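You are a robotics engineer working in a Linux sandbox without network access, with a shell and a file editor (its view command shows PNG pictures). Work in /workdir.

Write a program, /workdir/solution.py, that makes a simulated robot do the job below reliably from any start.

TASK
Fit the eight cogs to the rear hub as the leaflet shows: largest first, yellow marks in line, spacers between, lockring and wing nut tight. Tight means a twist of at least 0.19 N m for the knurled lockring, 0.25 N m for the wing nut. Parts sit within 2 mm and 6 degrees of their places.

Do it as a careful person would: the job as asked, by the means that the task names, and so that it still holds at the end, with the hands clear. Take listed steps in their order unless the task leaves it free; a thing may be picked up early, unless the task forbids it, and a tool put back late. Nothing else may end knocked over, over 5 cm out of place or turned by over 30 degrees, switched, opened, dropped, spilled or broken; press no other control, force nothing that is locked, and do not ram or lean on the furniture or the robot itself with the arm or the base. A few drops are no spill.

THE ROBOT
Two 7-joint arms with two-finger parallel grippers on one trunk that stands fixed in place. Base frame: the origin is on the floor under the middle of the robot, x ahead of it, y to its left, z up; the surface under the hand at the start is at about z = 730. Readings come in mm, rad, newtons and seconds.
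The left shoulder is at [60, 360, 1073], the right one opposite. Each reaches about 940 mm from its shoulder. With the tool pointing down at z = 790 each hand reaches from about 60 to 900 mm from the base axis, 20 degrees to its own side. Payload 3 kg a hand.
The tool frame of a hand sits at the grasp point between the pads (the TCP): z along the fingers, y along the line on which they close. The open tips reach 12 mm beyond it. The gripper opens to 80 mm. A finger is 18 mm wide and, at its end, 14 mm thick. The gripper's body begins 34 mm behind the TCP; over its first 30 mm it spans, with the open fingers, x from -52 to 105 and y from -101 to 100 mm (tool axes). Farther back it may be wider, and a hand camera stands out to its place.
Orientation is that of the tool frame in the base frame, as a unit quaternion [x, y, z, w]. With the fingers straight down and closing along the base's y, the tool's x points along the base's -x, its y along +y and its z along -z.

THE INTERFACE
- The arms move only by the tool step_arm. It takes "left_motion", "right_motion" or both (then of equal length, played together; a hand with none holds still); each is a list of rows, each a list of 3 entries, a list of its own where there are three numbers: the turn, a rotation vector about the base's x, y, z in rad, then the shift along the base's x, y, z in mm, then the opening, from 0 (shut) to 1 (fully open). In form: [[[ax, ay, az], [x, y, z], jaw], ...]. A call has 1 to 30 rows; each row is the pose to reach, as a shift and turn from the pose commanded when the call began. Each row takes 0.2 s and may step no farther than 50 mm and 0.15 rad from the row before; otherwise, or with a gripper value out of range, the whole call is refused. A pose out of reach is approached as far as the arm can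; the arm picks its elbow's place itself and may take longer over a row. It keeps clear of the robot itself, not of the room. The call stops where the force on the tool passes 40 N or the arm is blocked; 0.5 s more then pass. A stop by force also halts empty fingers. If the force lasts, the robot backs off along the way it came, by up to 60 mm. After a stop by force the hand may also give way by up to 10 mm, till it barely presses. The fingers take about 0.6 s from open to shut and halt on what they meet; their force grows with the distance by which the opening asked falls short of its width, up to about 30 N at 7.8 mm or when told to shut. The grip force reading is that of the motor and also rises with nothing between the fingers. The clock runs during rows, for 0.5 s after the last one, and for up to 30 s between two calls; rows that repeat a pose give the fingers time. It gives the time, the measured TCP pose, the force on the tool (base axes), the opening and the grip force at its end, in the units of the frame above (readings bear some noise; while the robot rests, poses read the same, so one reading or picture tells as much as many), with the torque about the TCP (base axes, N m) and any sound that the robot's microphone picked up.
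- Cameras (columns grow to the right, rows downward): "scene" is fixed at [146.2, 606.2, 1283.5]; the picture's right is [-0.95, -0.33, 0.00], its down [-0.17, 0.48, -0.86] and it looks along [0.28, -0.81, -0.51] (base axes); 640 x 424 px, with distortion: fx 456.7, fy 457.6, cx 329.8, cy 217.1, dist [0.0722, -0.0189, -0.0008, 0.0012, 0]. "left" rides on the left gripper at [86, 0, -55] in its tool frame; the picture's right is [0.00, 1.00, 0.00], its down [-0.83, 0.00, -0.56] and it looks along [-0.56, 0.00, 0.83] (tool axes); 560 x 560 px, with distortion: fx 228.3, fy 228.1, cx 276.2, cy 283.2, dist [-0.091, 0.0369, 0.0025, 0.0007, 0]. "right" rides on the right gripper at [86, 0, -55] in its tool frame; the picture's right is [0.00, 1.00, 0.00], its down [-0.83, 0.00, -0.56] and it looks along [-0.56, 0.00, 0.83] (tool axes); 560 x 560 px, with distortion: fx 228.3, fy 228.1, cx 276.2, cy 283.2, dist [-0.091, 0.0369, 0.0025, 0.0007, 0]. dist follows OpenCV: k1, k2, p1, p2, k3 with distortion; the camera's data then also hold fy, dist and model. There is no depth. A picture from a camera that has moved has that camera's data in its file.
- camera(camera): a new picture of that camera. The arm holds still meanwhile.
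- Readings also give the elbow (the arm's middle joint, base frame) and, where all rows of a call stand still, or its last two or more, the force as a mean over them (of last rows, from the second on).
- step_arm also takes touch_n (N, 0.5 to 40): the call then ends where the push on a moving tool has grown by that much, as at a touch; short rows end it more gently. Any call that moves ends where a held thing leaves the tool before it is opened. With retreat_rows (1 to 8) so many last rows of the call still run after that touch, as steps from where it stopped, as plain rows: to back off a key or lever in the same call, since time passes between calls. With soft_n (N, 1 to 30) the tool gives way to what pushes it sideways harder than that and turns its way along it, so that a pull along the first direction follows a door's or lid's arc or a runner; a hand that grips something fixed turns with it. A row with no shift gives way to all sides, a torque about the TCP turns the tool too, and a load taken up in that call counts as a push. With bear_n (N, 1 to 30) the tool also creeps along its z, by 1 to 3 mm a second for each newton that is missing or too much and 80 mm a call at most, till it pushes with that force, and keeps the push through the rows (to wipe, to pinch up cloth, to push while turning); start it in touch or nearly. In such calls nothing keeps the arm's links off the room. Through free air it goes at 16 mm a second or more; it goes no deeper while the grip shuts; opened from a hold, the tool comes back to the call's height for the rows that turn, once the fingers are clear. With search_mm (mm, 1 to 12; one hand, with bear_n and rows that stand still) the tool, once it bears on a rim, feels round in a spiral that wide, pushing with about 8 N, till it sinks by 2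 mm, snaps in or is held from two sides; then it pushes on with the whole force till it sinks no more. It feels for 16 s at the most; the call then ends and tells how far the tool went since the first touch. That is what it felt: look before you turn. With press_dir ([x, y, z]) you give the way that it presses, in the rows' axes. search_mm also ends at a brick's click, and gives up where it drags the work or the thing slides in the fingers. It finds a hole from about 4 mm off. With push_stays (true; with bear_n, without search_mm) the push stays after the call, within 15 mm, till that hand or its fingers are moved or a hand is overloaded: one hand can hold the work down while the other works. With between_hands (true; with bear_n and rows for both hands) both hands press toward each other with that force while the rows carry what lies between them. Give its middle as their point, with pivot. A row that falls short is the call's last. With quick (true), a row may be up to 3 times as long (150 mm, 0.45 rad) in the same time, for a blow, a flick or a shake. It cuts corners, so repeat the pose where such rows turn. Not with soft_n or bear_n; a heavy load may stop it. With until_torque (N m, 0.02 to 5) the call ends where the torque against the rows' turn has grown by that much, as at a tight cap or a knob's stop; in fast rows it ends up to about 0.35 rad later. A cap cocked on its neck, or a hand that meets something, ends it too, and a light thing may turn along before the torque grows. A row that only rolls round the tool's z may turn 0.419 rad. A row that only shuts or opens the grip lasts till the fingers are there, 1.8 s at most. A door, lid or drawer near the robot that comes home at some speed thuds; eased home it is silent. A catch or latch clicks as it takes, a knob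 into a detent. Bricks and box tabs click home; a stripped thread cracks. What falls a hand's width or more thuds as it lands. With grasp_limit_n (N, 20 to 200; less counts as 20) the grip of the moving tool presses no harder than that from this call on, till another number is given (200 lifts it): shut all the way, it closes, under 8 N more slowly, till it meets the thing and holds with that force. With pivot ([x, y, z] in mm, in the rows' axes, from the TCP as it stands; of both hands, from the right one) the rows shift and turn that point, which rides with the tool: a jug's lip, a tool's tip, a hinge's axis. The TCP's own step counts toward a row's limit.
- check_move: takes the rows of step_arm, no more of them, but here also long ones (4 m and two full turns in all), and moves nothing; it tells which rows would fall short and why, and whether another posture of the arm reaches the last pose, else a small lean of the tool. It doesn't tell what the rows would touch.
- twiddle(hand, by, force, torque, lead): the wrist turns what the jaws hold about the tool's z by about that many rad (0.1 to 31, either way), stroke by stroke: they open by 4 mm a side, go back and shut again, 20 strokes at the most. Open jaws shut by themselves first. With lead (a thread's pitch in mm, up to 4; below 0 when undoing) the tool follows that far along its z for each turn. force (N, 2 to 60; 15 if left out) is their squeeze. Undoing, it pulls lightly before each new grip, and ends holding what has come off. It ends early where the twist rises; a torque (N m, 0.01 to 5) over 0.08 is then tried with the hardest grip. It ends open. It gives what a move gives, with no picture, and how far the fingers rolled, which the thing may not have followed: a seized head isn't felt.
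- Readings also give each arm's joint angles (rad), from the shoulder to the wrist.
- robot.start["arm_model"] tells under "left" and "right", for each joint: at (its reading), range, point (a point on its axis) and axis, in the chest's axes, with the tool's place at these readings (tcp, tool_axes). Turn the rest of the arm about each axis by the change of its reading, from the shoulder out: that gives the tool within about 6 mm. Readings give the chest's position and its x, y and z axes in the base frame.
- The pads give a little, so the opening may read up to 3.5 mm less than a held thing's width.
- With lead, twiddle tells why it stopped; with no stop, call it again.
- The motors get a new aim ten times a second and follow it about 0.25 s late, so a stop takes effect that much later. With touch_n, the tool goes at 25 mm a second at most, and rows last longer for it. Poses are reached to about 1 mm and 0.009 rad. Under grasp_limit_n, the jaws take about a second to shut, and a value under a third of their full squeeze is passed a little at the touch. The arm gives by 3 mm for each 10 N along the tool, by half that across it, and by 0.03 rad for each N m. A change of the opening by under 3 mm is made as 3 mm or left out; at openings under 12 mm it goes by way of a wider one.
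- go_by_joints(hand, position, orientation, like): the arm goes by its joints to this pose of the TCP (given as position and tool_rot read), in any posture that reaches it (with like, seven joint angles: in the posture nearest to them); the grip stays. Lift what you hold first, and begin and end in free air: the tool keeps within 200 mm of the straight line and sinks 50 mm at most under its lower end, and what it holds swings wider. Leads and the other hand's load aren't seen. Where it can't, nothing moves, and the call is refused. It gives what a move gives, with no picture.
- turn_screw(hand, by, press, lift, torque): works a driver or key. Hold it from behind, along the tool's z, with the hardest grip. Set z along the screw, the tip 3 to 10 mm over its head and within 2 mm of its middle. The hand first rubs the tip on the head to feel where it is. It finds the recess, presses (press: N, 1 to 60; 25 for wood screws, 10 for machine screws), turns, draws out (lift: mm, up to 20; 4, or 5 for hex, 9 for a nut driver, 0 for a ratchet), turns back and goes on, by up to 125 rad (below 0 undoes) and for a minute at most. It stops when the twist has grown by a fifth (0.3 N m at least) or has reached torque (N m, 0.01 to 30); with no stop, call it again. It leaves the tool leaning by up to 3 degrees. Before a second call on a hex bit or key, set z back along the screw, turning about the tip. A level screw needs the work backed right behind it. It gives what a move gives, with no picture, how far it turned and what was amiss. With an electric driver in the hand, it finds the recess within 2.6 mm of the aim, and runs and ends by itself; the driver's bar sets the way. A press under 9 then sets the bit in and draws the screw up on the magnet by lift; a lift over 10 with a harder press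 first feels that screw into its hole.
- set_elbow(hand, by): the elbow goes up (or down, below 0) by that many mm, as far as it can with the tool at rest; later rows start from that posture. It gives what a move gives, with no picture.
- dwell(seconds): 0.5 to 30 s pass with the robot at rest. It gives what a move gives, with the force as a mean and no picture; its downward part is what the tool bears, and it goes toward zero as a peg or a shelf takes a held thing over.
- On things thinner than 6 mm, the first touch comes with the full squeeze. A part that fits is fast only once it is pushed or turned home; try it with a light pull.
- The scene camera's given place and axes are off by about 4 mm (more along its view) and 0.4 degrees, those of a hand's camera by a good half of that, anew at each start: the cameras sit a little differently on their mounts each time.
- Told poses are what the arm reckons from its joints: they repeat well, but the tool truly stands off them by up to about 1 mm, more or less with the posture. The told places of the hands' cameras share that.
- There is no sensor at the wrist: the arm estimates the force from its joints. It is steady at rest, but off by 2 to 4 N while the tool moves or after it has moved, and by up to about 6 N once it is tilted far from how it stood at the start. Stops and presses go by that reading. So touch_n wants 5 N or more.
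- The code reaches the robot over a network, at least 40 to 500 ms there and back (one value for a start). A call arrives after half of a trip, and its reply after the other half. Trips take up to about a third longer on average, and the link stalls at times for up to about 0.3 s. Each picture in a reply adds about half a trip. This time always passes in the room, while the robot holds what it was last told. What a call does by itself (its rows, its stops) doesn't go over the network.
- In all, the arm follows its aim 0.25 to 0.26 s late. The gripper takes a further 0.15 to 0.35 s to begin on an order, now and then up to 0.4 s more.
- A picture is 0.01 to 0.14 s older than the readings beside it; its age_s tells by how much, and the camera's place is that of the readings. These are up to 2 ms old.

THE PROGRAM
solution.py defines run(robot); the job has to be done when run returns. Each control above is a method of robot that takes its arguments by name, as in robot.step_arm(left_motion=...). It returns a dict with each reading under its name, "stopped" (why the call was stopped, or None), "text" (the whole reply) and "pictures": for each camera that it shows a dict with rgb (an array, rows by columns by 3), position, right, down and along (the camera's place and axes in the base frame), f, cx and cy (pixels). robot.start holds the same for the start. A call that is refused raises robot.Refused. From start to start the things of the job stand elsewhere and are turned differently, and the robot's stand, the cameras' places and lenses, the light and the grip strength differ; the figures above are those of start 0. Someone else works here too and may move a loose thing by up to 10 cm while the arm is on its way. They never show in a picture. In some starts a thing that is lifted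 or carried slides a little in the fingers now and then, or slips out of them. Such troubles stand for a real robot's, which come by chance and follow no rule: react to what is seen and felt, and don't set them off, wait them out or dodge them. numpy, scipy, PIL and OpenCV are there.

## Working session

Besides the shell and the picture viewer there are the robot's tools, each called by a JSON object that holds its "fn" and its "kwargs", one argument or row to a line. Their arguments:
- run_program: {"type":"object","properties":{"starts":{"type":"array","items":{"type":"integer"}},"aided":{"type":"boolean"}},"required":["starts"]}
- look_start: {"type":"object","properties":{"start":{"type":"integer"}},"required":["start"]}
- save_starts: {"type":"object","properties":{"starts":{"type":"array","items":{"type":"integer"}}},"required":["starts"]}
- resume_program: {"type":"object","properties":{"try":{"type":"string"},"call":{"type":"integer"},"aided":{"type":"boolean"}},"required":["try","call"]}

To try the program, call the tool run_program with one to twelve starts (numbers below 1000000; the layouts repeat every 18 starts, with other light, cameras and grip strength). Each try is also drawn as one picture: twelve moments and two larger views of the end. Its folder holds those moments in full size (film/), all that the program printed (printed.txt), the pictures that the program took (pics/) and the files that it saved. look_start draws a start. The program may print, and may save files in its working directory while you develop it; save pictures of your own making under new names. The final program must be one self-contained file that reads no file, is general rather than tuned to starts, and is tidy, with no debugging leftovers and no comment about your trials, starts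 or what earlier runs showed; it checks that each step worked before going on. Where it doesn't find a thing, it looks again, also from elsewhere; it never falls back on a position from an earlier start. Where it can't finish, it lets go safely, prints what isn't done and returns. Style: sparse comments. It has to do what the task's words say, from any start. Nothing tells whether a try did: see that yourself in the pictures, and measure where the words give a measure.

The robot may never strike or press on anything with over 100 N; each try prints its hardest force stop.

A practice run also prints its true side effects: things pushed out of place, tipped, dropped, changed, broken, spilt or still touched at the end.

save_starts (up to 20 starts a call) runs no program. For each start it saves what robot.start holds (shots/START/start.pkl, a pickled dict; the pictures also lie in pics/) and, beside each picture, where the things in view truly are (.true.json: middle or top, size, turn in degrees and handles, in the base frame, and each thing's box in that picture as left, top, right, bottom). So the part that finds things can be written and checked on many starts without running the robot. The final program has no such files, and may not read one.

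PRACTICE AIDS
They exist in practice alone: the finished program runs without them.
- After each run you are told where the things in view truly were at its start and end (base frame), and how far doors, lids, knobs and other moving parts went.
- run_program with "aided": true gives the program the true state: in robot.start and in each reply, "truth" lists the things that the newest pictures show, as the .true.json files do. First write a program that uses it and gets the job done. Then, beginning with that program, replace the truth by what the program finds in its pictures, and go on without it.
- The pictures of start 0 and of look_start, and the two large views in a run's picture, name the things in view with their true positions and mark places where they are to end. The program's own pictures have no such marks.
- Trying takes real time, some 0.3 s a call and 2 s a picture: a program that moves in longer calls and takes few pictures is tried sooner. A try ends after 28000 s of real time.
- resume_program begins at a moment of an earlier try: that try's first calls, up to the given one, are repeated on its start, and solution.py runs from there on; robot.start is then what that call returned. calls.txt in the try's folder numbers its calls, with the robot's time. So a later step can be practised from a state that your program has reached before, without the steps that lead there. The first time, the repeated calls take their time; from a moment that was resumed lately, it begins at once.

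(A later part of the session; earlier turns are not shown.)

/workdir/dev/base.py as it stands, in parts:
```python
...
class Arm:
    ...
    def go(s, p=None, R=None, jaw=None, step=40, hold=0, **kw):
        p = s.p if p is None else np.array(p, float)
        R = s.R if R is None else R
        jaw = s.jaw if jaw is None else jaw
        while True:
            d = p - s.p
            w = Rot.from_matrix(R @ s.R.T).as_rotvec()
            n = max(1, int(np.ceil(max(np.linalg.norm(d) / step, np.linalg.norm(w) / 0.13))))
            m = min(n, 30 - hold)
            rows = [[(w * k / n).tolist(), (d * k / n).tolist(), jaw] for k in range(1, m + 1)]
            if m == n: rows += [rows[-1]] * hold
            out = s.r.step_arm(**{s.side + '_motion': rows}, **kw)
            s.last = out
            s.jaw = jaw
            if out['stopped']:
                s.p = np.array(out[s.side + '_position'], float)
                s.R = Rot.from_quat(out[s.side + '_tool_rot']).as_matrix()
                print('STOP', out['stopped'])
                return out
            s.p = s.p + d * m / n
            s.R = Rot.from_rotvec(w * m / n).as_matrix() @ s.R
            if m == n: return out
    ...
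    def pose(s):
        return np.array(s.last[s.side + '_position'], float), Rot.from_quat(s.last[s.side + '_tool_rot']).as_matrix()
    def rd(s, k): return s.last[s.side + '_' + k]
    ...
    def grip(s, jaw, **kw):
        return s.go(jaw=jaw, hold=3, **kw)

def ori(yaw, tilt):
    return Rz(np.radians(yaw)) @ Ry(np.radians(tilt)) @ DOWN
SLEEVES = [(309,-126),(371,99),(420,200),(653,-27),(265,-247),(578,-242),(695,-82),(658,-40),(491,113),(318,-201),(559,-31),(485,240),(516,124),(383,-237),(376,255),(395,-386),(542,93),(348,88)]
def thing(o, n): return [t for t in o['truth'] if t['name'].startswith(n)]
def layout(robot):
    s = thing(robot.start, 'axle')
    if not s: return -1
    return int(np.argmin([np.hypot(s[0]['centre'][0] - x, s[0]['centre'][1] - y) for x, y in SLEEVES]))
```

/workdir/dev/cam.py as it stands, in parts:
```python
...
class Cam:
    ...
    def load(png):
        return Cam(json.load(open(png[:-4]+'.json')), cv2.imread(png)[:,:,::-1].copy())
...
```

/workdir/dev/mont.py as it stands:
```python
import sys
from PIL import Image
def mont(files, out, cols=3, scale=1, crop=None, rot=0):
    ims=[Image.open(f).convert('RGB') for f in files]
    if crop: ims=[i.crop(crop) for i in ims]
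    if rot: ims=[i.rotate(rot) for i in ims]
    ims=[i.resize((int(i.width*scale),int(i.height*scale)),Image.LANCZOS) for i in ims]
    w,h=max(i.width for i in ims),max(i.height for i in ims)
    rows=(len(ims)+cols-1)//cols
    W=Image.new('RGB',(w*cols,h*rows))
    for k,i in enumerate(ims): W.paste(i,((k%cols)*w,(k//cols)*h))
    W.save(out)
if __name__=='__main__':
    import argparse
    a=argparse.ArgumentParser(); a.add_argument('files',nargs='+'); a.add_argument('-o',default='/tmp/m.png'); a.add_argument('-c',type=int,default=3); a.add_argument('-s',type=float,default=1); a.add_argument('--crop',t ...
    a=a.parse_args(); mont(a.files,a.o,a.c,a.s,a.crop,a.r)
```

{"fn": "run_program", "kwargs": {
  "starts": [0,9,10,13],
  "aided": true
}}

```text
start 0: the program ran to its end; ended at 70 s after 31 calls; force stops 0; side effects: none; picture: runs/008_start0/film.png
truly, at the start (base frame, mm): twenty-one tooth cog middle [445.0, 50.0, 762.0], turned -80.0 degrees; cog spacer middle [550.0, -290.0, 756.0], turned -90.0 degrees; nineteen tooth cog middle [340.0, 145.0, 762.0], turned -115.0 degrees; cog spacer middle [550.0, -370.0, 756.0], turned -90.0 degrees; seventeen tooth cog middle [560.0, 50.0, 762.0], turned -60.0 degrees; cog spacer middle [550.0, -450.0, 756.0], turned -90.0 degrees; sixteen tooth cog middle [560.0, 155.0, 762.0], turned -105.0 degrees; cog spacer middle [475.0, -330.0, 756.0], turned -90.0 degrees; fifteen tooth cog middle [332.0, 35.0, 762.0], turned -90.0 degrees; cog spacer middle [475.0, -410.0, 756.0], turned -90.0 degrees; fourteen tooth cog middle [445.0, 160.0, 762.0], turned -70.0 degrees; cog spacer middle [475.0, -490.0, 756.0], turned -90.0 degrees; thirteen tooth cog middle [560.0, -45.0, 762.0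], turned -125.0 degrees; cog spacer middle [400.0, -290.0, 756.0], turned -90.0 degrees; twelve tooth cog middle [445.0, -53.0, 762.0], turned -75.0 degrees; axle sleeve middle [309.0, -126.0, 748.0], turned 16.0 degrees
truly, at the end (base frame, mm): twenty-one tooth cog middle [424.0, 49.0, 758.0], turned -94.0 degrees; cog spacer middle [550.0, -290.0, 756.0], turned -90.0 degrees; nineteen tooth cog middle [340.0, 145.0, 762.0], turned -115.0 degrees; cog spacer middle [550.0, -370.0, 756.0], turned -90.0 degrees; seventeen tooth cog middle [560.0, 50.0, 762.0], turned -60.0 degrees; cog spacer middle [550.0, -450.0, 756.0], turned -90.0 degrees; sixteen tooth cog middle [560.0, 155.0, 762.0], turned -105.0 degrees; cog spacer middle [475.0, -330.0, 756.0], turned -90.0 degrees; fifteen tooth cog middle [332.0, 35.0, 762.0], turned -90.0 degrees; cog spacer middle [475.0, -410.0, 756.0], turned -90.0 degrees; fourteen tooth cog middle [446.0, 160.0, 762.0], turned -70.0 degrees; cog spacer middle [475.0, -490.0, 756.0], turned -90.0 degrees; thirteen tooth cog middle [560.0, -45.0, 762.0], turned -125.0 degrees; cog spacer middle [400.0, -290.0, 756.0], turned -90.0 degrees; twelve tooth cog middle [445.0, -53.0, 762.0], turned -75.0 degrees; axle sleeve middle [309.0, -126.0, 748.0], turned 16.0 degrees
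('14T', -3) w 58.3 f 29.6 F [0.1, 0.3, 2.7] p [445.4, 159.7, 759.0]     [([445.0, 160.0, 762.0], -70.0, 0)]
('14T', -5) w 59.1 f 30.1 F [-1.1, 0.0, 2.6] p [445.2, 160.0, 756.7]     [([445.0, 160.0, 762.0], -70.0, 0)]
('14T', -6.5) w 39.4 f 29.9 F [-1.0, 1.7, 3.6] p [445.1, 160.0, 755.5]     [([443.0, 162.0, 766.0], -68.0, 8)]
('14T', -8) w 39.4 f 29.7 F [0.4, -0.9, 2.3] p [445.0, 160.2, 754.1]     [([445.0, 158.0, 766.0], -73.0, 9)]
('14T', -9.5) w 39.4 f 29.1 F [-0.9, -0.5, 3.8] p [445.1, 160.3, 752.5]     [([447.0, 160.0, 764.0], -69.0, 5)]
in w 79.4 f 0.4 F [1.6, 0.5, 0.4] p [473.1, 54.4, 769.2]     [([445.0, 50.0, 762.0], -80.0, 0)]
grip w 0.0 f 20.5 F [2.9, -0.5, -0.3] p [473.2, 55.1, 769.5]     [([424.0, 49.0, 758.0], -94.0, 25)]
lift w 0.0 f 20.0 F [0.6, -1.2, -0.6] p [473.2, 55.1, 770.0]     [([424.0, 49.0, 758.0], -94.0, 25)]
lift w 0.0 f 19.8 F [-0.1, -1.8, -0.4] p [473.1, 54.9, 771.7]     [([424.0, 49.0, 758.0], -94.0, 25)]
lift w 0.0 f 20.3 F [-0.2, -1.4, 0.8] p [473.1, 55.1, 773.5]     [([424.0, 49.0, 758.0], -94.0, 25)]
lift w 0.0 f 20.4 F [0.1, -1.8, -0.5] p [473.0, 55.0, 777.4]     [([424.0, 49.0, 758.0], -94.0, 25)]
wait w 0.0 f 19.9 F [0.1, -1.9, -0.5] p [473.0, 55.0, 777.4]     [([424.0, 49.0, 758.0], -94.0, 25)]

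start 9: the program ran to its end; ended at 38 s after 13 calls; force stops 0; side effects: none; picture: runs/008_start9/film.png
truly, at the start (base frame, mm): twenty-one tooth cog middle [445.0, 150.0, 762.0], turned -80.0 degrees; cog spacer middle [550.0, -190.0, 756.0], turned -90.0 degrees; nineteen tooth cog middle [340.0, 245.0, 762.0], turned -115.0 degrees; cog spacer middle [550.0, -270.0, 756.0], turned -90.0 degrees; seventeen tooth cog middle [560.0, 150.0, 762.0], turned -60.0 degrees; cog spacer middle [550.0, -350.0, 756.0], turned -90.0 degrees; sixteen tooth cog middle [560.0, 255.0, 762.0], turned -105.0 degrees; cog spacer middle [475.0, -230.0, 756.0], turned -90.0 degrees; fifteen tooth cog middle [332.0, 135.0, 762.0], turned -90.0 degrees; cog spacer middle [475.0, -310.0, 756.0], turned -90.0 degrees; fourteen tooth cog middle [445.0, 260.0, 762.0], turned -70.0 degrees; cog spacer middle [475.0, -390.0, 756.0], turned -90.0 degrees; thirteen tooth cog middle [560.0, 55.0, 762.0], turned -125.0 degrees; cog spacer middle [400.0, -190.0, 756.0], turned -90.0 degrees; twelve tooth cog middle [445.0, 47.0, 762.0], turned -75.0 degrees; axle sleeve middle [318.0, -201.0, 748.0], turned 1.0 degrees
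truly, at the end (base frame, mm): twenty-one tooth cog middle [422.0, 154.0, 758.0], turned -124.0 degrees; cog spacer middle [550.0, -190.0, 756.0], turned -90.0 degrees; nineteen tooth cog middle [340.0, 245.0, 762.0], turned -115.0 degrees; cog spacer middle [550.0, -270.0, 756.0], turned -90.0 degrees; seventeen tooth cog middle [560.0, 150.0, 762.0], turned -60.0 degrees; cog spacer middle [550.0, -350.0, 756.0], turned -90.0 degrees; sixteen tooth cog middle [560.0, 255.0, 762.0], turned -105.0 degrees; cog spacer middle [475.0, -230.0, 756.0], turned -90.0 degrees; fifteen tooth cog middle [332.0, 135.0, 762.0], turned -90.0 degrees; cog spacer middle [475.0, -310.0, 756.0], turned -90.0 degrees; fourteen tooth cog middle [445.0, 260.0, 762.0], turned -70.0 degrees; cog spacer middle [475.0, -390.0, 756.0], turned -90.0 degrees; thirteen tooth cog middle [560.0, 55.0, 762.0], turned -125.0 degrees; cog spacer middle [400.0, -190.0, 756.0], turned -90.0 degrees; twelve tooth cog middle [445.0, 47.0, 762.0], turned -75.0 degrees; axle sleeve middle [318.0, -201.0, 748.0], turned 1.0 degrees
in w 80.0 f 0.1 F [1.2, 0.6, -2.3] p [473.4, 154.6, 769.2]     [([445.0, 150.0, 762.0], -80.0, 0)]
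STOP stopped in row 2 (left hand): the held thing left the tool; the commanded pose is now the measured one
grip w 46.1 f 0.2 F [0.4, 0.4, -0.5] p [473.8, 155.3, 768.9]     [([422.0, 154.0, 758.0], -124.0, 25)]
lift w 0.0 f 17.5 F [1.0, 0.8, -0.3] p [473.6, 155.0, 769.9]     [([422.0, 154.0, 758.0], -124.0, 25)]
lift w 0.0 f 16.7 F [0.5, 1.0, 0.3] p [473.8, 154.9, 770.9]     [([422.0, 154.0, 758.0], -124.0, 25)]
lift w 0.0 f 16.4 F [0.6, 1.1, -0.8] p [473.7, 154.8, 773.0]     [([422.0, 154.0, 758.0], -124.0, 25)]
lift w 0.0 f 16.6 F [0.5, 0.0, -1.0] p [474.2, 155.2, 777.4]     [([422.0, 154.0, 758.0], -124.0, 25)]
wait w 0.0 f 17.1 F [0.4, 0.2, -0.9] p [474.1, 155.2, 777.3]     [([422.0, 154.0, 758.0], -124.0, 25)]

start 10: the program ran to its end; ended at 40 s after 13 calls; force stops 0; side effects: none; picture: runs/008_start10/film.png
truly, at the start (base frame, mm): twenty-one tooth cog middle [445.0, 150.0, 762.0], turned -80.0 degrees; cog spacer middle [550.0, -190.0, 756.0], turned -90.0 degrees; nineteen tooth cog middle [340.0, 245.0, 762.0], turned -115.0 degrees; cog spacer middle [550.0, -270.0, 756.0], turned -90.0 degrees; seventeen tooth cog middle [560.0, 150.0, 762.0], turned -60.0 degrees; cog spacer middle [550.0, -350.0, 756.0], turned -90.0 degrees; sixteen tooth cog middle [560.0, 255.0, 762.0], turned -105.0 degrees; cog spacer middle [475.0, -230.0, 756.0], turned -90.0 degrees; fifteen tooth cog middle [332.0, 135.0, 762.0], turned -90.0 degrees; cog spacer middle [475.0, -310.0, 756.0], turned -90.0 degrees; fourteen tooth cog middle [445.0, 260.0, 762.0], turned -70.0 degrees; cog spacer middle [475.0, -390.0, 756.0], turned -90.0 degrees; thirteen tooth cog middle [560.0, 55.0, 762.0], turned -125.0 degrees; cog spacer middle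 [400.0, -190.0, 756.0], turned -90.0 degrees; twelve tooth cog middle [445.0, 47.0, 762.0], turned -75.0 degrees; axle sleeve middle [559.0, -31.0, 748.0], turned 22.0 degrees
truly, at the end (base frame, mm): twenty-one tooth cog middle [424.0, 151.0, 759.0], turned -116.0 degrees; cog spacer middle [550.0, -190.0, 756.0], turned -90.0 degrees; nineteen tooth cog middle [340.0, 245.0, 762.0], turned -115.0 degrees; cog spacer middle [550.0, -270.0, 756.0], turned -90.0 degrees; seventeen tooth cog middle [560.0, 150.0, 762.0], turned -60.0 degrees; cog spacer middle [550.0, -350.0, 756.0], turned -90.0 degrees; sixteen tooth cog middle [560.0, 255.0, 762.0], turned -105.0 degrees; cog spacer middle [475.0, -230.0, 756.0], turned -90.0 degrees; fifteen tooth cog middle [332.0, 135.0, 762.0], turned -90.0 degrees; cog spacer middle [475.0, -310.0, 756.0], turned -90.0 degrees; fourteen tooth cog middle [445.0, 260.0, 762.0], turned -70.0 degrees; cog spacer middle [475.0, -390.0, 756.0], turned -90.0 degrees; thirteen tooth cog middle [560.0, 55.0, 762.0], turned -125.0 degrees; cog spacer middle [400.0, -190.0, 756.0], turned -90.0 degrees; twelve tooth cog middle [445.0, 47.0, 762.0], turned -75.0 degrees; axle sleeve middle [559.0, -31.0, 748.0], turned 22.0 degrees
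in w 80.0 f 0.2 F [0.3, -1.0, 0.6] p [473.2, 154.7, 763.8]     [([445.0, 150.0, 762.0], -80.0, 0)]
grip w 0.0 f 28.2 F [1.4, -1.0, 0.1] p [473.2, 155.2, 763.8]     [([424.0, 152.0, 759.0], -116.0, 26)]
lift w 0.0 f 28.2 F [1.0, -1.0, 0.9] p [473.1, 155.3, 765.0]     [([424.0, 152.0, 759.0], -116.0, 26)]
lift w 0.0 f 27.5 F [0.3, -0.1, -0.5] p [473.0, 155.1, 765.9]     [([424.0, 152.0, 759.0], -116.0, 26)]
lift w 0.0 f 28.0 F [0.2, -0.4, -1.5] p [472.9, 155.0, 767.9]     [([424.0, 152.0, 759.0], -116.0, 26)]
lift w 0.0 f 28.2 F [0.8, -1.0, -1.1] p [472.9, 155.0, 772.1]     [([424.0, 151.0, 759.0], -116.0, 25)]
wait w 0.0 f 27.9 F [0.8, -1.1, -1.1] p [472.9, 155.0, 772.0]     [([424.0, 151.0, 759.0], -116.0, 25)]

start 13: the program ran to its end; ended at 39 s after 13 calls; force stops 0; side effects: none; picture: runs/008_start13/film.png
truly, at the start (base frame, mm): twenty-one tooth cog middle [445.0, 150.0, 762.0], turned -80.0 degrees; cog spacer middle [550.0, -190.0, 756.0], turned -90.0 degrees; nineteen tooth cog middle [340.0, 245.0, 762.0], turned -115.0 degrees; cog spacer middle [550.0, -270.0, 756.0], turned -90.0 degrees; seventeen tooth cog middle [560.0, 150.0, 762.0], turned -60.0 degrees; cog spacer middle [550.0, -350.0, 756.0], turned -90.0 degrees; sixteen tooth cog middle [560.0, 255.0, 762.0], turned -105.0 degrees; cog spacer middle [475.0, -230.0, 756.0], turned -90.0 degrees; fifteen tooth cog middle [332.0, 135.0, 762.0], turned -90.0 degrees; cog spacer middle [475.0, -310.0, 756.0], turned -90.0 degrees; fourteen tooth cog middle [445.0, 260.0, 762.0], turned -70.0 degrees; cog spacer middle [475.0, -390.0, 756.0], turned -90.0 degrees; thirteen tooth cog middle [560.0, 55.0, 762.0], turned -125.0 degrees; cog spacer middle [400.0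, -190.0, 756.0], turned -90.0 degrees; twelve tooth cog middle [445.0, 47.0, 762.0], turned -75.0 degrees; axle sleeve middle [383.0, -237.0, 748.0], turned -109.0 degrees
truly, at the end (base frame, mm): twenty-one tooth cog middle [423.0, 147.0, 758.0], turned -82.0 degrees; cog spacer middle [550.0, -190.0, 756.0], turned -90.0 degrees; nineteen tooth cog middle [339.0, 245.0, 762.0], turned -115.0 degrees; cog spacer middle [550.0, -270.0, 756.0], turned -90.0 degrees; seventeen tooth cog middle [559.0, 150.0, 762.0], turned -60.0 degrees; cog spacer middle [550.0, -350.0, 756.0], turned -90.0 degrees; sixteen tooth cog middle [559.0, 255.0, 762.0], turned -105.0 degrees; cog spacer middle [475.0, -230.0, 756.0], turned -90.0 degrees; fifteen tooth cog middle [332.0, 135.0, 762.0], turned -90.0 degrees; cog spacer middle [475.0, -310.0, 756.0], turned -90.0 degrees; fourteen tooth cog middle [444.0, 260.0, 762.0], turned -70.0 degrees; cog spacer middle [475.0, -390.0, 756.0], turned -90.0 degrees; thirteen tooth cog middle [560.0, 55.0, 762.0], turned -125.0 degrees; cog spacer middle [400.0, -190.0, 756.0], turned -90.0 degrees; twelve tooth cog middle [445.0, 47.0, 762.0], turned -75.0 degrees; axle sleeve middle [383.0, -237.0, 748.0], turned -109.0 degrees
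in w 79.9 f 0.1 F [0.8, 0.7, -1.4] p [474.2, 155.0, 769.0]     [([445.0, 150.0, 762.0], -80.0, 0)]
grip w 0.0 f 24.9 F [0.3, 0.2, -0.3] p [474.7, 155.0, 769.0]     [([423.0, 147.0, 758.0], -82.0, 25)]
lift w 0.0 f 24.2 F [0.3, 0.0, -0.6] p [474.7, 154.8, 770.0]     [([423.0, 147.0, 758.0], -82.0, 25)]
lift w 0.0 f 24.8 F [0.4, 0.2, -0.7] p [474.5, 155.0, 770.9]     [([423.0, 147.0, 758.0], -82.0, 25)]
lift w 0.0 f 24.6 F [0.2, 0.2, -0.2] p [474.7, 154.8, 773.1]     [([423.0, 147.0, 758.0], -82.0, 25)]
lift w 0.0 f 24.5 F [0.2, 0.3, 0.4] p [474.9, 155.1, 776.4]     [([423.0, 147.0, 758.0], -82.0, 25)]
wait w 0.0 f 24.7 F [0.2, 0.2, 0.3] p [474.9, 155.1, 776.4]     [([423.0, 147.0, 758.0], -82.0, 25)]
```

```bash
cd /workdir; cat > dev/kin.py <<'EOF'
import numpy as np, pickle
from scipy.spatial.transform import Rotation as Rot
def rod(a,t):
    K=np.array([[0,-a[2],a[1]],[a[2],0,-a[0]],[-a[1],a[0],0]])
    return np.eye(3)+np.sin(t)*K+(1-np.cos(t))*K@K
class Kin:
    def __init__(s,start,side):
        m=start['arm_model'][side]
        C=np.array(start['chest axes']).T; o=np.array(start['chest position'])
        s.at=np.array(m['at']); s.lo,s.hi=np.array(m['range']).T
        s.pt=np.array(m['point'])+o; s.ax=np.array(m['axis']); s.ax/=np.linalg.norm(s.ax,axis=1,keepdims=True)
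        s.tcp=np.array(m['tcp'])+o; s.R0=Rot.from_matrix(np.array(m['tool_axes']).T).as_matrix()
    def fk(s,q):
        R=np.eye(3); t=np.zeros(3); P=[];A=[]
        for p,a,d in zip(s.pt,s.ax,q-s.at):
            P.append(R@p+t); A.append(R@a)
            r=rod(a,d); t=t+R@(p-r@p); R=R@r
        p=R@s.tcp+t; P=np.array(P);A=np.array(A)
        return p,R@s.R0,np.vstack([np.cross(A,p-P).T,A.T*200]),P
    def ik(s,p,R,q,pull=None,n=60):
        q=np.array(q,float)
        for i in range(n):
            a,B,J,_=s.fk(q)
            e=np.r_[p-a,200*Rot.from_matrix(R@B.T).as_rotvec()]
            Ji=J.T@np.linalg.inv(J@J.T+25*np.eye(6)); d=Ji@e
            if pull is not None and i<n-10:
                nv=np.linalg.svd(J)[2][-1]; d=d+nv*np.clip(0.5*nv@pull(q),-0.1,0.1)
            q=np.clip(q+d*min(1,0.3/(abs(d).max()+1e-9)),s.lo+0.02,s.hi-0.02)
        return q,np.linalg.norm(e)
def Rz(a): return Rot.from_rotvec([0, 0, a]).as_matrix()
def Ry(a): return Rot.from_rotvec([0, a, 0]).as_matrix()
def Rx(a): return Rot.from_rotvec([a, 0, 0]).as_matrix()
DOWN = np.array([[-1., 0, 0], [0, 1, 0], [0, 0, -1]])
def ori(yaw, tilt, roll=0): return Rz(np.radians(yaw)) @ Ry(np.radians(tilt)) @ DOWN @ Rz(np.radians(roll))
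EOF
cat > /tmp/a.py <<'EOF'
import sys,re; sys.path.insert(0,'/workdir/dev')
from kin import *
np.set_printoptions(precision=2,suppress=True,linewidth=200)
st=pickle.load(open('shots/0/start.pkl','rb'))
K={s:Kin(st,s) for s in('left','right')}
for l in open('runs/004_start0/printed.txt').readlines()[:40:3]:
    m=re.findall(r'\[[^\]]*\]',l)
    if len(m)<3: continue
    p,qq,q=[np.array(eval(x)) for x in m[-3:]]
    side='left' if l[:2] in('21','19','12') or l.startswith('hand [') else 'right'
    a,B,J,P=K[side].fk(q); print(l[:12],a-p,np.degrees(Rot.from_matrix(B@Rot.from_quat(qq).as_matrix().T).as_rotvec()))
k=K['right']; mid=np.array([0,0,0,2,0,1.2,-0.78]); w=np.array([1,1,2,1,.3,1,.2])
for hub in [(480,-170),(480,-20),(580,-120),(580,-20)]:
  for psi in (45,60,90,120):
    for roll in (90,-90):
        R=ori(psi,-90,roll); p=np.array([*hub,868])-R[:,2]*38
        res=[]
        for q5 in (-1.5,1.5):
          for q3 in (-1,0,1):
            q,e=k.ik(p,R,[0,0.3,q3,2.3,q5,1.5,0],lambda q:w*(mid-q))
            if e<1: res.append(((w*(q-mid)**2).sum(),q))
        if res:
            q=min(res,key=lambda r:r[0])[1]; P=k.fk(q)[3]
            print(hub,psi,roll,q,'margin %.2f'%min((q-k.lo).min(),(k.hi-q).min()),'elbow',P[3].round(),'wrist',P[5].round())
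        else: print(hub,psi,roll,'none')
EOF
python3 /tmp/a.py
```

```text
('hub', 0, 0 [ 0.26 -0.52 -0.46] [-0.02  0.05 -0.15]
('hub', 120, [0.25 0.37 0.4 ] [ 0.05 -0.04 -0.13]
('hub', -60, [-0.37 -0.21 -0.74] [-0.09  0.11  0.  ]
side mid [41 [-0.63 -0.39 -0.26] [-0.12  0.05 -0.04]
sleeve obl [ [-0.61 -0.41 -0.44] [-0.07  0.11 -0.04]
lock obl [34 [ 0.47 -0.74  0.19] [ 0.01 -0.01 -0.11]
washer obl [ [ 0.2   0.19 -0.03] [ 0.02 -0.04  0.02]
wing obl [28 [-0.24 -0.44 -0.22] [ 0.03  0.08 -0.1 ]
spacer top [ [ 0.25 -0.47  0.28] [-0.02 -0.07 -0.15]
21 top [444. [-0.91 -0.69  0.16] [-0.02  0.1  -0.21]
19 side [280 [ 0.39 -0.19  0.28] [-0.05  0.08  0.06]
12 side [384 [ 0.64  0.13 -0.03] [ 0.03 -0.09 -0.02]
hand shut [4 [  -0.31 -379.94   -0.18] [ -0.05  -0.01 179.42]
(480, -170) 45 90 [-0.04  0.34  0.09  2.84  2.4   1.58 -1.62] margin 0.20 elbow [ 244. -360. 1343.] wrist [ 310. -346.  956.]
(480, -170) 45 -90 [-0.09  0.35  0.13  2.84  2.39  1.57  1.51] margin 0.20 elbow [ 244. -366. 1343.] wrist [ 311. -347.  956.]
(480, -170) 60 90 [-0.12  0.38  0.04  2.71  2.02  1.54 -1.53] margin 0.33 elbow [ 254. -379. 1335.] wrist [ 355. -381.  956.]
(480, -170) 60 -90 [-0.14  0.38  0.07  2.71  2.01  1.53  1.6 ] margin 0.33 elbow [ 253. -382. 1335.] wrist [ 355. -381.  956.]
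(480, -170) 90 90 [-0.18  0.52  0.04  2.37  1.43  1.58 -1.32] margin 0.66 elbow [ 286. -398. 1306.] wrist [ 459. -415.  953.]
(480, -170) 90 -90 [-0.17  0.52  0.04  2.37  1.43  1.59  1.82] margin 0.26 elbow [ 286. -397. 1306.] wrist [ 459. -415.  953.]
(480, -170) 120 90 [-0.17  0.72  0.1   1.97  0.98  1.78 -1.16] margin 1.01 elbow [ 328. -398. 1256.] wrist [ 572. -400.  949.]
(480, -170) 120 -90 [-0.13  0.72  0.06  1.96  1.    1.8   1.97] margin 0.10 elbow [ 328. -390. 1257.] wrist [ 573. -399.  949.]
(480, -20) 45 90 none
(480, -20) 45 -90 none
(480, -20) 60 90 [ 0.2   0.42  0.2   2.63  2.47  1.44 -1.57] margin 0.39 elbow [ 256. -304. 1328.] wrist [ 357. -232.  956.]
(480, -20) 60 -90 [0.14 0.43 0.25 2.62 2.46 1.43 1.56] margin 0.41 elbow [ 259. -312. 1328.] wrist [ 359. -233.  956.]
(480, -20) 90 90 [ 0.08  0.54  0.15  2.35  1.76  1.45 -1.33] margin 0.69 elbow [ 290. -328. 1302.] wrist [ 459. -265.  953.]
(480, -20) 90 -90 [0.07 0.54 0.16 2.35 1.75 1.44 1.81] margin 0.27 elbow [ 291. -330. 1302.] wrist [ 459. -265.  954.]
(480, -20) 120 90 [ 0.05  0.74  0.18  1.94  1.21  1.62 -1.1 ] margin 0.98 elbow [ 333. -332. 1251.] wrist [ 568. -252.  946.]
(480, -20) 120 -90 [0.07 0.74 0.15 1.94 1.22 1.63 2.04] margin 0.03 elbow [ 332. -328. 1251.] wrist [ 568. -252.  946.]
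(580, -120) 45 90 [ 0.07  0.45  0.12  2.54  2.53  1.41 -1.53] margin 0.33 elbow [ 270. -335. 1322.] wrist [ 404. -291.  956.]
(580, -120) 45 -90 [0.01 0.45 0.18 2.54 2.52 1.4  1.6 ] margin 0.35 elbow [ 271. -344. 1322.] wrist [ 405. -292.  956.]
(580, -120) 60 90 [-0.01  0.5   0.1   2.43  2.15  1.41 -1.41] margin 0.61 elbow [ 283. -354. 1311.] wrist [ 446. -325.  955.]
(580, -120) 60 -90 [-0.05  0.5   0.13  2.42  2.14  1.4   1.72] margin 0.36 elbow [ 284. -360. 1311.] wrist [ 446. -326.  955.]
(580, -120) 90 90 [-0.11  0.67  0.1   2.08  1.52  1.52 -1.17] margin 0.96 elbow [ 320. -379. 1270.] wrist [ 546. -365.  949.]
(580, -120) 90 -90 [-0.1   0.67  0.1   2.08  1.52  1.52  1.97] margin 0.10 elbow [ 320. -379. 1270.] wrist [ 546. -365.  949.]
(580, -120) 120 90 [-0.12  0.93  0.16  1.57  1.05  1.8  -0.95] margin 0.80 elbow [ 362. -384. 1196.] wrist [ 658. -358.  940.]
(580, -120) 120 -90 none
(580, -20) 45 90 [ 0.24  0.5   0.2   2.43  2.77  1.34 -1.58] margin 0.10 elbow [ 272. -290. 1312.] wrist [ 407. -194.  956.]
(580, -20) 45 -90 [0.16 0.51 0.27 2.43 2.75 1.32 1.53] margin 0.11 elbow [ 277. -302. 1310.] wrist [ 409. -196.  956.]
(580, -20) 60 90 [ 0.17  0.53  0.16  2.35  2.38  1.32 -1.45] margin 0.49 elbow [ 286. -308. 1303.] wrist [ 448. -227.  955.]
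(580, -20) 60 -90 [0.11 0.54 0.22 2.35 2.36 1.3  1.68] margin 0.40 elbow [ 288. -317. 1302.] wrist [ 450. -228.  956.]
(580, -20) 90 90 [ 0.05  0.69  0.15  2.04  1.69  1.42 -1.17] margin 1.00 elbow [ 323. -334. 1265.] wrist [ 546. -265.  949.]
(580, -20) 90 -90 [0.05 0.69 0.16 2.04 1.69 1.41 1.97] margin 0.11 elbow [ 323. -335. 1265.] wrist [ 546. -265.  949.]
(580, -20) 120 90 [ 0.02  0.96  0.2   1.54  1.16  1.69 -0.91] margin 0.77 elbow [ 365. -339. 1189.] wrist [ 656. -259.  937.]
(580, -20) 120 -90 none
```

```bash
cd /workdir; python3 - <<'EOF'
s=open('dev/base.py').read()
s=s.replace("""def ori(yaw, tilt):
    return Rz(np.radians(yaw)) @ Ry(np.radians(tilt)) @ DOWN
""","""def ori(yaw, tilt, roll=0):
    return Rz(np.radians(yaw)) @ Ry(np.radians(tilt)) @ DOWN @ Rz(np.radians(roll))
def show(tag, A, n=None):
    t = [(t['centre'], t['yaw'], t['tilt']) for t in thing(A.last, n)] if n else ''
    print(tag, 'w', A.rd('width'), 'f', A.rd('finger_force'), 'F', A.rd('ft_force'), 'p', A.rd('position'), t, A.last.get('sound', ''))
""")
s=s.replace("print('STOP', out['stopped'])","print('STOP', out['stopped'][:90])")
open('dev/base.py','w').write(s)
EOF
cat dev/base.py > solution.py; cat >> solution.py <<'EOF'

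def run(robot):
    L, R = Arm(robot, 'left'), Arm(robot, 'right')
    k = layout(robot)
    c = np.array(thing(robot.start, 'twenty')[0]['centre'])
    H = c + [35, -220, -762]
    if k == 0:
        R.go(H + [0, -200, 1000], ori(0, 0))
        R.go(H + [0, -150, 950], ori(90, -90, 90), jaw=0.3); print(R.rd('joint angles'))
        Q = ori(-80, 0)
        p = c + [0, 0, -8.8]
        L.go(p + [0, 0, 200] - Q[:, 0] * 36, Q, jaw=1)
        L.go(p + [0, 0, 25] - Q[:, 0] * 36, Q)
        L.go(p - Q[:, 0] * 36, Q, step=5, touch_n=8); show('down', L, 'twenty')
        L.go(p, step=4, touch_n=8); show('in', L, 'twenty')
        L.grip(75 / 80); show('grip', L, 'twenty')
        robot.camera(camera='left')
        L.go(p + [0, 0, 20], step=2); show('lift', L, 'twenty')
        robot.camera(camera='left')
        L.go([p[0], p[1], 935], step=15); show('lift', L, 'twenty')
        L.go(H + [0, 0, 935], ori(-90, 0), step=15); show('over', L, 'twenty')
        robot.camera(camera='left')
        L.go(H + [0, 0, 880], step=5, touch_n=8); show('threaded', L, 'twenty')
        robot.camera(camera='left')
        R.go(H + [0, -90, 886.5]); show('near', R)
        R.go(H + [0, -38, 886.5], step=5, touch_n=8); show('near', R, 'twenty'); print(R.rd('joint angles'))
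        robot.camera(camera='right'); robot.camera(camera='scene')
        R.grip(0); show('pinch', R, 'twenty')
        L.grip(1); L.go(L.p + [0, 0, -1.5]); L.go(L.p + [0, 40, 0], step=5); show('away', L, 'twenty')
        L.go(L.p + [0, 60, 60])
        L.go(H + [0, 80, 930], ori(90, 34)); L.go(H + [0, 50, 915]); show('look', L, 'twenty')
        robot.camera(camera='left')
        R.go(H + [0, -38, 872], step=5); robot.camera(camera='left')
        R.go(H + [0, -38, 864], step=1, touch_n=6); show('insert', R, 'twenty')
        robot.camera(camera='left')
        R.grip(0.4); show('open', R, 'twenty')
        R.go(R.p + [0, -40, 0], step=5); show('away', R, 'twenty')
        robot.camera(camera='left'); robot.camera(camera='right')
    else:
        R.go([400, -450, 1050])
        c = np.array(thing(robot.start, 'seventeen')[0]['centre'])
        Q = ori(110, 34)
        p = c + [0, 0, 8]
        p = c - Q @ [-3, 0, 7]
        L.go(p + [0, 0, 200], Q, jaw=1)
        L.go(p + [0, 0, 25]); robot.camera(camera='left')
        L.go(p, step=5, touch_n=8); show('down', L, 'seventeen')
        L.grip(0, grasp_limit_n=20); show('grip', L, 'seventeen')
        L.grip(0, grasp_limit_n=200); show('grip', L, 'seventeen')
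        L.go(p + [0, 0, 20], step=5); robot.camera(camera='left')
        L.go([p[0], p[1], 935])
        def at(dx, dy, z, a=0):
            Q = ori(80 + a, 34); return H + [dx, dy, z] - Q @ [-3, 0, 7], Q
        L.go(*at(0, 0, 925)); robot.camera(camera='left')
        L.go(*at(0, 0, 873), step=10, touch_n=8); robot.camera(camera='left')
        for d in [(0, 0, 0), (0.7, 0, 0), (-0.7, 0, 0), (0, 0.7, 0), (0, -0.7, 0), (0, 0, 2), (0, 0, -2), (1.4, 0, 0), (-1.4, 0, 0), (0, 1.4, 0), (0, -1.4, 0), (0, 0, 4), (0, 0, -4), (0, 0, 7), (0, 0, -7), (2.2, 0, 0), (-2.2, 0, 0)]:
            L.go(*at(d[0], d[1], 871, d[2]))
            e0 = L.pose()[0] - at(0, 0, 0, d[2])[0]; f0 = np.array(L.rd('ft_force'))
            o = L.go(*at(d[0], d[1], 864, d[2]), step=0.5, touch_n=5)
            print(d, e0.round(1), (L.pose()[0] - at(0, 0, 0, d[2])[0]).round(1), (L.rd('ft_force') - f0).round(1), L.rd('width'), [(t['centre'], t['yaw'], t['tilt']) for t in thing(o, 'seventeen')])
            L.go(*at(d[0], d[1], 871, d[2]), step=2)
        robot.camera(camera='left')
        L.go(*at(0, 0, 871)); L.go(*at(0, 0, 840), step=1, touch_n=6); show('deep', L, 'seventeen')
        L.grip(1); show('open', L, 'seventeen')
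        robot.camera(camera='left')
EOF
```

```text
(no output)
```

{"fn": "run_program", "kwargs": {
  "starts": [0,9],
  "aided": true
}}

```text
start 0: the program ran to its end; ended at 58 s after 35 calls; force stops 0; side effects: none; picture: runs/009_start0/film.png
truly, at the start (base frame, mm): twenty-one tooth cog middle [445.0, 50.0, 762.0], turned -80.0 degrees; cog spacer middle [550.0, -290.0, 756.0], turned -90.0 degrees; nineteen tooth cog middle [340.0, 145.0, 762.0], turned -115.0 degrees; cog spacer middle [550.0, -370.0, 756.0], turned -90.0 degrees; seventeen tooth cog middle [560.0, 50.0, 762.0], turned -60.0 degrees; cog spacer middle [550.0, -450.0, 756.0], turned -90.0 degrees; sixteen tooth cog middle [560.0, 155.0, 762.0], turned -105.0 degrees; cog spacer middle [475.0, -330.0, 756.0], turned -90.0 degrees; fifteen tooth cog middle [332.0, 35.0, 762.0], turned -90.0 degrees; cog spacer middle [475.0, -410.0, 756.0], turned -90.0 degrees; fourteen tooth cog middle [445.0, 160.0, 762.0], turned -70.0 degrees; cog spacer middle [475.0, -490.0, 756.0], turned -90.0 degrees; thirteen tooth cog middle [560.0, -45.0, 762.0], turned -125.0 degrees; cog spacer middle [400.0, -290.0, 756.0], turned -90.0 degrees; twelve tooth cog middle [445.0, -53.0, 762.0], turned -75.0 degrees; axle sleeve middle [309.0, -126.0, 748.0], turned 16.0 degrees
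truly, at the end (base frame, mm): twenty-one tooth cog middle [479.0, -171.0, 866.0], turned -82.0 degrees; cog spacer middle [550.0, -290.0, 756.0], turned -90.0 degrees; nineteen tooth cog middle [340.0, 145.0, 762.0], turned -115.0 degrees; cog spacer middle [550.0, -370.0, 756.0], turned -90.0 degrees; seventeen tooth cog middle [560.0, 50.0, 762.0], turned -60.0 degrees; sixteen tooth cog middle [560.0, 155.0, 762.0], turned -105.0 degrees; cog spacer middle [475.0, -330.0, 756.0], turned -90.0 degrees; fifteen tooth cog middle [332.0, 35.0, 762.0], turned -90.0 degrees; cog spacer middle [475.0, -410.0, 756.0], turned -90.0 degrees; fourteen tooth cog middle [445.0, 160.0, 762.0], turned -70.0 degrees; cog spacer middle [475.0, -490.0, 756.0], turned -90.0 degrees; thirteen tooth cog middle [560.0, -45.0, 762.0], turned -125.0 degrees; cog spacer middle [400.0, -290.0, 756.0], turned -90.0 degrees; twelve tooth cog middle [445.0, -53.0, 762.0], turned -75.0 degrees; axle sleeve middle [309.0, -126.0, 748.0], turned 16.0 degrees; axle washer middle [340.0, -225.0, 752.0], turned -90.0 degrees
[-0.042, 0.361, -0.377, 2.36, 1.26, 1.847, -1.197]
down w 79.9 f 0.1 F [-1.0, -0.4, 0.5] p [451.5, 14.6, 752.9] [([445.0, 50.0, 762.0], -80.0, 0)] 
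in w 79.9 f 0.0 F [-0.6, -1.9, -0.9] p [444.7, 50.0, 753.5] [([445.0, 50.0, 762.0], -80.0, 0)] 
grip w 75.1 f 0.0 F [-0.6, -2.0, -0.9] p [444.8, 50.0, 753.6] [([445.0, 50.0, 762.0], -80.0, 0)] 
lift w 75.1 f 0.0 F [1.1, -0.3, -0.3] p [444.7, 49.4, 772.9] [([445.0, 50.0, 779.0], -80.0, 0)] 
lift w 75.1 f 0.3 F [-0.2, 0.4, 1.0] p [444.8, 49.9, 935.4] [([445.0, 50.0, 942.0], -80.0, 0)] 
over w 75.1 f 0.2 F [-0.3, 0.1, 0.7] p [480.2, -169.9, 935.3] [([480.0, -170.0, 942.0], -90.0, 0)] 
threaded w 75.1 f 0.3 F [-0.4, -1.1, 0.6] p [480.1, -170.1, 880.0] [([480.0, -170.0, 886.0], -90.0, 0)] 
near w 24.3 f 0.1 F [-2.2, -0.8, 1.7] p [479.9, -260.0, 886.1]  
near w 24.3 f 0.2 F [1.4, -0.2, 1.7] p [480.0, -208.4, 886.8] [([480.0, -170.0, 886.0], -90.0, 0)] 
[0.098, 0.478, -0.234, 2.398, 1.494, 1.702, -1.304]
pinch w 1.6 f 29.7 F [1.3, -0.2, 1.8] p [480.0, -208.7, 886.7] [([480.0, -170.0, 886.0], -90.0, 0)] 
away w 79.9 f 0.0 F [1.0, -1.6, 0.3] p [479.9, -131.0, 878.3] [([480.0, -170.0, 886.0], -90.0, 0)] 
look w 79.9 f 0.0 F [1.0, 2.0, 2.3] p [480.0, -119.9, 914.8] [([480.0, -169.0, 886.0], -90.0, 0)] 
STOP stopped in row 4 (right hand): the force on the tool changed by as much as was asked; the 
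insert w 1.6 f 29.7 F [-0.2, 0.8, 4.5] p [479.8, -207.8, 870.7] [([480.0, -169.0, 871.0], -90.0, 0)] 
open w 31.6 f 0.0 F [-0.4, 1.1, 3.1] p [479.8, -207.8, 870.7] [([479.0, -170.0, 869.0], -89.0, 17)] 
away w 31.6 f 0.1 F [0.2, 0.0, 2.4] p [479.5, -248.5, 870.9] [([479.0, -171.0, 866.0], -82.0, 50)]

start 9: the program ran to its end; ended at 96 s after 70 calls; force stops 0; side effects: none; picture: runs/009_start9/film.png
truly, at the start (base frame, mm): twenty-one tooth cog middle [445.0, 150.0, 762.0], turned -80.0 degrees; cog spacer middle [550.0, -190.0, 756.0], turned -90.0 degrees; nineteen tooth cog middle [340.0, 245.0, 762.0], turned -115.0 degrees; cog spacer middle [550.0, -270.0, 756.0], turned -90.0 degrees; seventeen tooth cog middle [560.0, 150.0, 762.0], turned -60.0 degrees; cog spacer middle [550.0, -350.0, 756.0], turned -90.0 degrees; sixteen tooth cog middle [560.0, 255.0, 762.0], turned -105.0 degrees; cog spacer middle [475.0, -230.0, 756.0], turned -90.0 degrees; fifteen tooth cog middle [332.0, 135.0, 762.0], turned -90.0 degrees; cog spacer middle [475.0, -310.0, 756.0], turned -90.0 degrees; fourteen tooth cog middle [445.0, 260.0, 762.0], turned -70.0 degrees; cog spacer middle [475.0, -390.0, 756.0], turned -90.0 degrees; thirteen tooth cog middle [560.0, 55.0, 762.0], turned -125.0 degrees; cog spacer middle [400.0, -190.0, 756.0], turned -90.0 degrees; twelve tooth cog middle [445.0, 47.0, 762.0], turned -75.0 degrees; axle sleeve middle [318.0, -201.0, 748.0], turned 1.0 degrees
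truly, at the end (base frame, mm): twenty-one tooth cog middle [445.0, 150.0, 762.0], turned -80.0 degrees; cog spacer middle [550.0, -190.0, 756.0], turned -90.0 degrees; nineteen tooth cog middle [340.0, 245.0, 762.0], turned -115.0 degrees; cog spacer middle [550.0, -270.0, 756.0], turned -90.0 degrees; seventeen tooth cog middle [479.0, -71.0, 866.0], turned -84.0 degrees; cog spacer middle [550.0, -350.0, 756.0], turned -90.0 degrees; sixteen tooth cog middle [560.0, 255.0, 762.0], turned -105.0 degrees; cog spacer middle [475.0, -230.0, 756.0], turned -90.0 degrees; fifteen tooth cog middle [332.0, 135.0, 762.0], turned -90.0 degrees; cog spacer middle [475.0, -310.0, 756.0], turned -90.0 degrees; fourteen tooth cog middle [445.0, 260.0, 762.0], turned -70.0 degrees; cog spacer middle [475.0, -390.0, 756.0], turned -90.0 degrees; thirteen tooth cog middle [560.0, 55.0, 762.0], turned -125.0 degrees; cog spacer middle [400.0, -190.0, 756.0], turned -90.0 degrees; twelve tooth cog middle [445.0, 47.0, 762.0], turned -75.0 degrees; axle sleeve middle [318.0, -201.0, 748.0], turned 1.0 degrees
4.000e-01  8.713e+02] [ 1.400e+00 -2.000e-01  8.712e+02] [-0.4  0.   0.9] 70.5 [([481.0, -69.0, 871.0], -90.0, 0)]
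STOP stopped in row 5 (left hand): the force on the tool changed by as much as was asked; the c
(-1.4, 0, 0) [-1.300e+00 -4.000e-01  8.712e+02] [-1.200e+00 -2.000e-01  8.712e+02] [0.2 0.3 0.7] 70.5 [([479.0, -69.0, 871.0], -90.0, 0)]
STOP stopped in row 5 (left hand): the force on the tool changed by as much as was asked; the c
(0, 1.4, 0) [-2.000e-01  1.600e+00  8.712e+02] [-2.000e-01  1.700e+00  8.712e+02] [ 0.1 -0.2  0.6] 70.5 [([480.0, -67.0, 871.0], -90.0, 0)]
STOP stopped in row 7 (left hand): the force on the tool changed by as much as was asked; the c
(0, -1.4, 0) [ 5.000e-01 -1.600e+00  8.711e+02] [ 6.000e-01 -1.400e+00  8.711e+02] [ 0.6  0.  -0.8] 70.5 [([481.0, -70.0, 871.0], -90.0, 0)]
STOP stopped in row 5 (left hand): the force on the tool changed by as much as was asked; the c
(0, 0, 4) [-7.000e-01 -6.000e-01  8.711e+02] [-5.00e-01 -3.00e-01  8.71e+02] [ 0.  -0.2  0.5] 70.5 [([479.0, -69.0, 871.0], -86.0, 0)]
STOP stopped in row 5 (left hand): the force on the tool changed by as much as was asked; the c
(0, 0, -4) [-0.000e+00  4.000e-01  8.713e+02] [-0.000e+00  5.000e-01  8.714e+02] [ 0.3  0.3 -0.3] 70.5 [([480.0, -69.0, 871.0], -94.0, 0)]
STOP stopped in row 6 (left hand): the force on the tool changed by as much as was asked; the c
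(0, 0, 7) [-7.000e-01 -1.000e-01  8.714e+02] [-5.000e-01  3.000e-01  8.714e+02] [ 0.4  0.3 -1.4] 70.5 [([479.0, -69.0, 871.0], -83.0, 0)]
STOP stopped in row 4 (left hand): the force on the tool changed by as much as was asked; the c
(0, 0, -7) [ 2.000e-01 -2.000e-01  8.711e+02] [ 1.000e-01 -3.000e-01  8.711e+02] [-0.4  0.1 -0.9] 70.5 [([480.0, -69.0, 871.0], -97.0, 1)]
STOP stopped in row 5 (left hand): the force on the tool changed by as much as was asked; the c
(2.2, 0, 0) [  2.6  -0.  871. ] [ 2.70e+00 -1.00e-01  8.71e+02] [0.1 0.3 0.3] 70.5 [([483.0, -69.0, 871.0], -90.0, 1)]
STOP stopped in row 5 (left hand): the force on the tool changed by as much as was asked; the c
(-2.2, 0, 0) [-2.700e+00 -5.000e-01  8.713e+02] [-2.700e+00 -3.000e-01  8.713e+02] [0.3 0.  0.1] 70.5 [([478.0, -69.0, 871.0], -90.0, 1)]
STOP stopped in row 4 (left hand): the force on the tool changed by as much as was asked; the c
deep w 70.5 f 23.2 F [-2.6, 3.1, 0.9] p [480.5, -68.5, 878.6] [([480.0, -69.0, 871.0], -90.0, 0)] 
open w 80.0 f 0.0 F [-2.4, 2.9, 0.7] p [480.5, -68.5, 878.6] [([479.0, -71.0, 866.0], -84.0, 50)]
```

```bash
cd /workdir; cut -c1-220 runs/009_start9/printed.txt | grep -v STOP | head -12; D=runs/009_start0; python3 dev/mont.py $(ls $D/pics/*left.png | sed -n 5,9p) $(ls $D/pics/*right.png | sed -n 2,3p) $(ls runs/009_start9/pics/*left.png | sed -n 4,9p) -s 1.3 -c 4 --crop 100 170 460 470
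```

```text
down w 80.0 f 0.1 F [0.3, 1.5, 1.1] p [559.8, 150.5, 769.3] [([560.0, 150.0, 762.0], -60.0, 0)] 
grip w 70.5 f 18.0 F [0.4, 1.7, 0.9] p [559.8, 150.5, 769.4] [([560.0, 150.0, 762.0], -60.0, 0)] 
grip w 70.5 f 22.6 F [0.5, 1.7, 1.1] p [559.8, 150.5, 769.4] [([560.0, 150.0, 762.0], -60.0, 0)] 
(0, 0, 0) [6.000e-01 2.000e-01 8.714e+02] [8.000e-01 4.000e-01 8.712e+02] [ 0.3  0.1 -1.3] 70.5 [([481.0, -69.0, 871.0], -90.0, 0)]
(0.7, 0, 0) [-3.000e-01 -9.000e-01  8.713e+02] [-2.000e-01 -8.000e-01  8.712e+02] [-0.1  0.3  0.2] 70.5 [([480.0, -70.0, 871.0], -90.0, 0)]
(-0.7, 0, 0) [-4.000e-01  1.000e-01  8.712e+02] [-2.000e-01  3.000e-01  8.711e+02] [0.1 0.1 0.6] 70.5 [([480.0, -69.0, 871.0], -90.0, 0)]
(0, 0.7, 0) [-0.000e+00  3.000e-01  8.711e+02] [1.000e-01 4.000e-01 8.711e+02] [ 0.   0.2 -0.1] 70.5 [([480.0, -69.0, 871.0], -90.0, 1)]
(0, -0.7, 0) [ 2.000e-01 -4.000e-01  8.713e+02] [-2.000e-01 -4.000e-01  8.715e+02] [-0.4 -0.5  0.4] 70.5 [([480.0, -69.0, 871.0], -90.0, 1)]
(0, 0, 2) [-5.000e-01 -4.000e-01  8.714e+02] [-3.000e-01 -3.000e-01  8.714e+02] [0.1 0.1 0.6] 70.5 [([480.0, -69.0, 871.0], -88.0, 0)]
(0, 0, -2) [7.000e-01 7.000e-01 8.712e+02] [2.000e-01 4.000e-01 8.712e+02] [ 0.  -0.5 -0.2] 70.5 [([480.0, -69.0, 871.0], -92.0, 0)]
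(1.4, 0, 0) [ 1.100e+00 -4.000e-01  8.713e+02] [ 1.400e+00 -2.000e-01  8.712e+02] [-0.4  0.   0.9] 70.5 [([481.0, -69.0, 871.0], -90.0, 0)]
(-1.4, 0, 0) [-1.300e+00 -4.000e-01  8.712e+02] [-1.200e+00 -2.000e-01  8.712e+02] [0.2 0.3 0.7] 70.5 [([479.0, -69.0, 871.0], -90.0, 0)]
```

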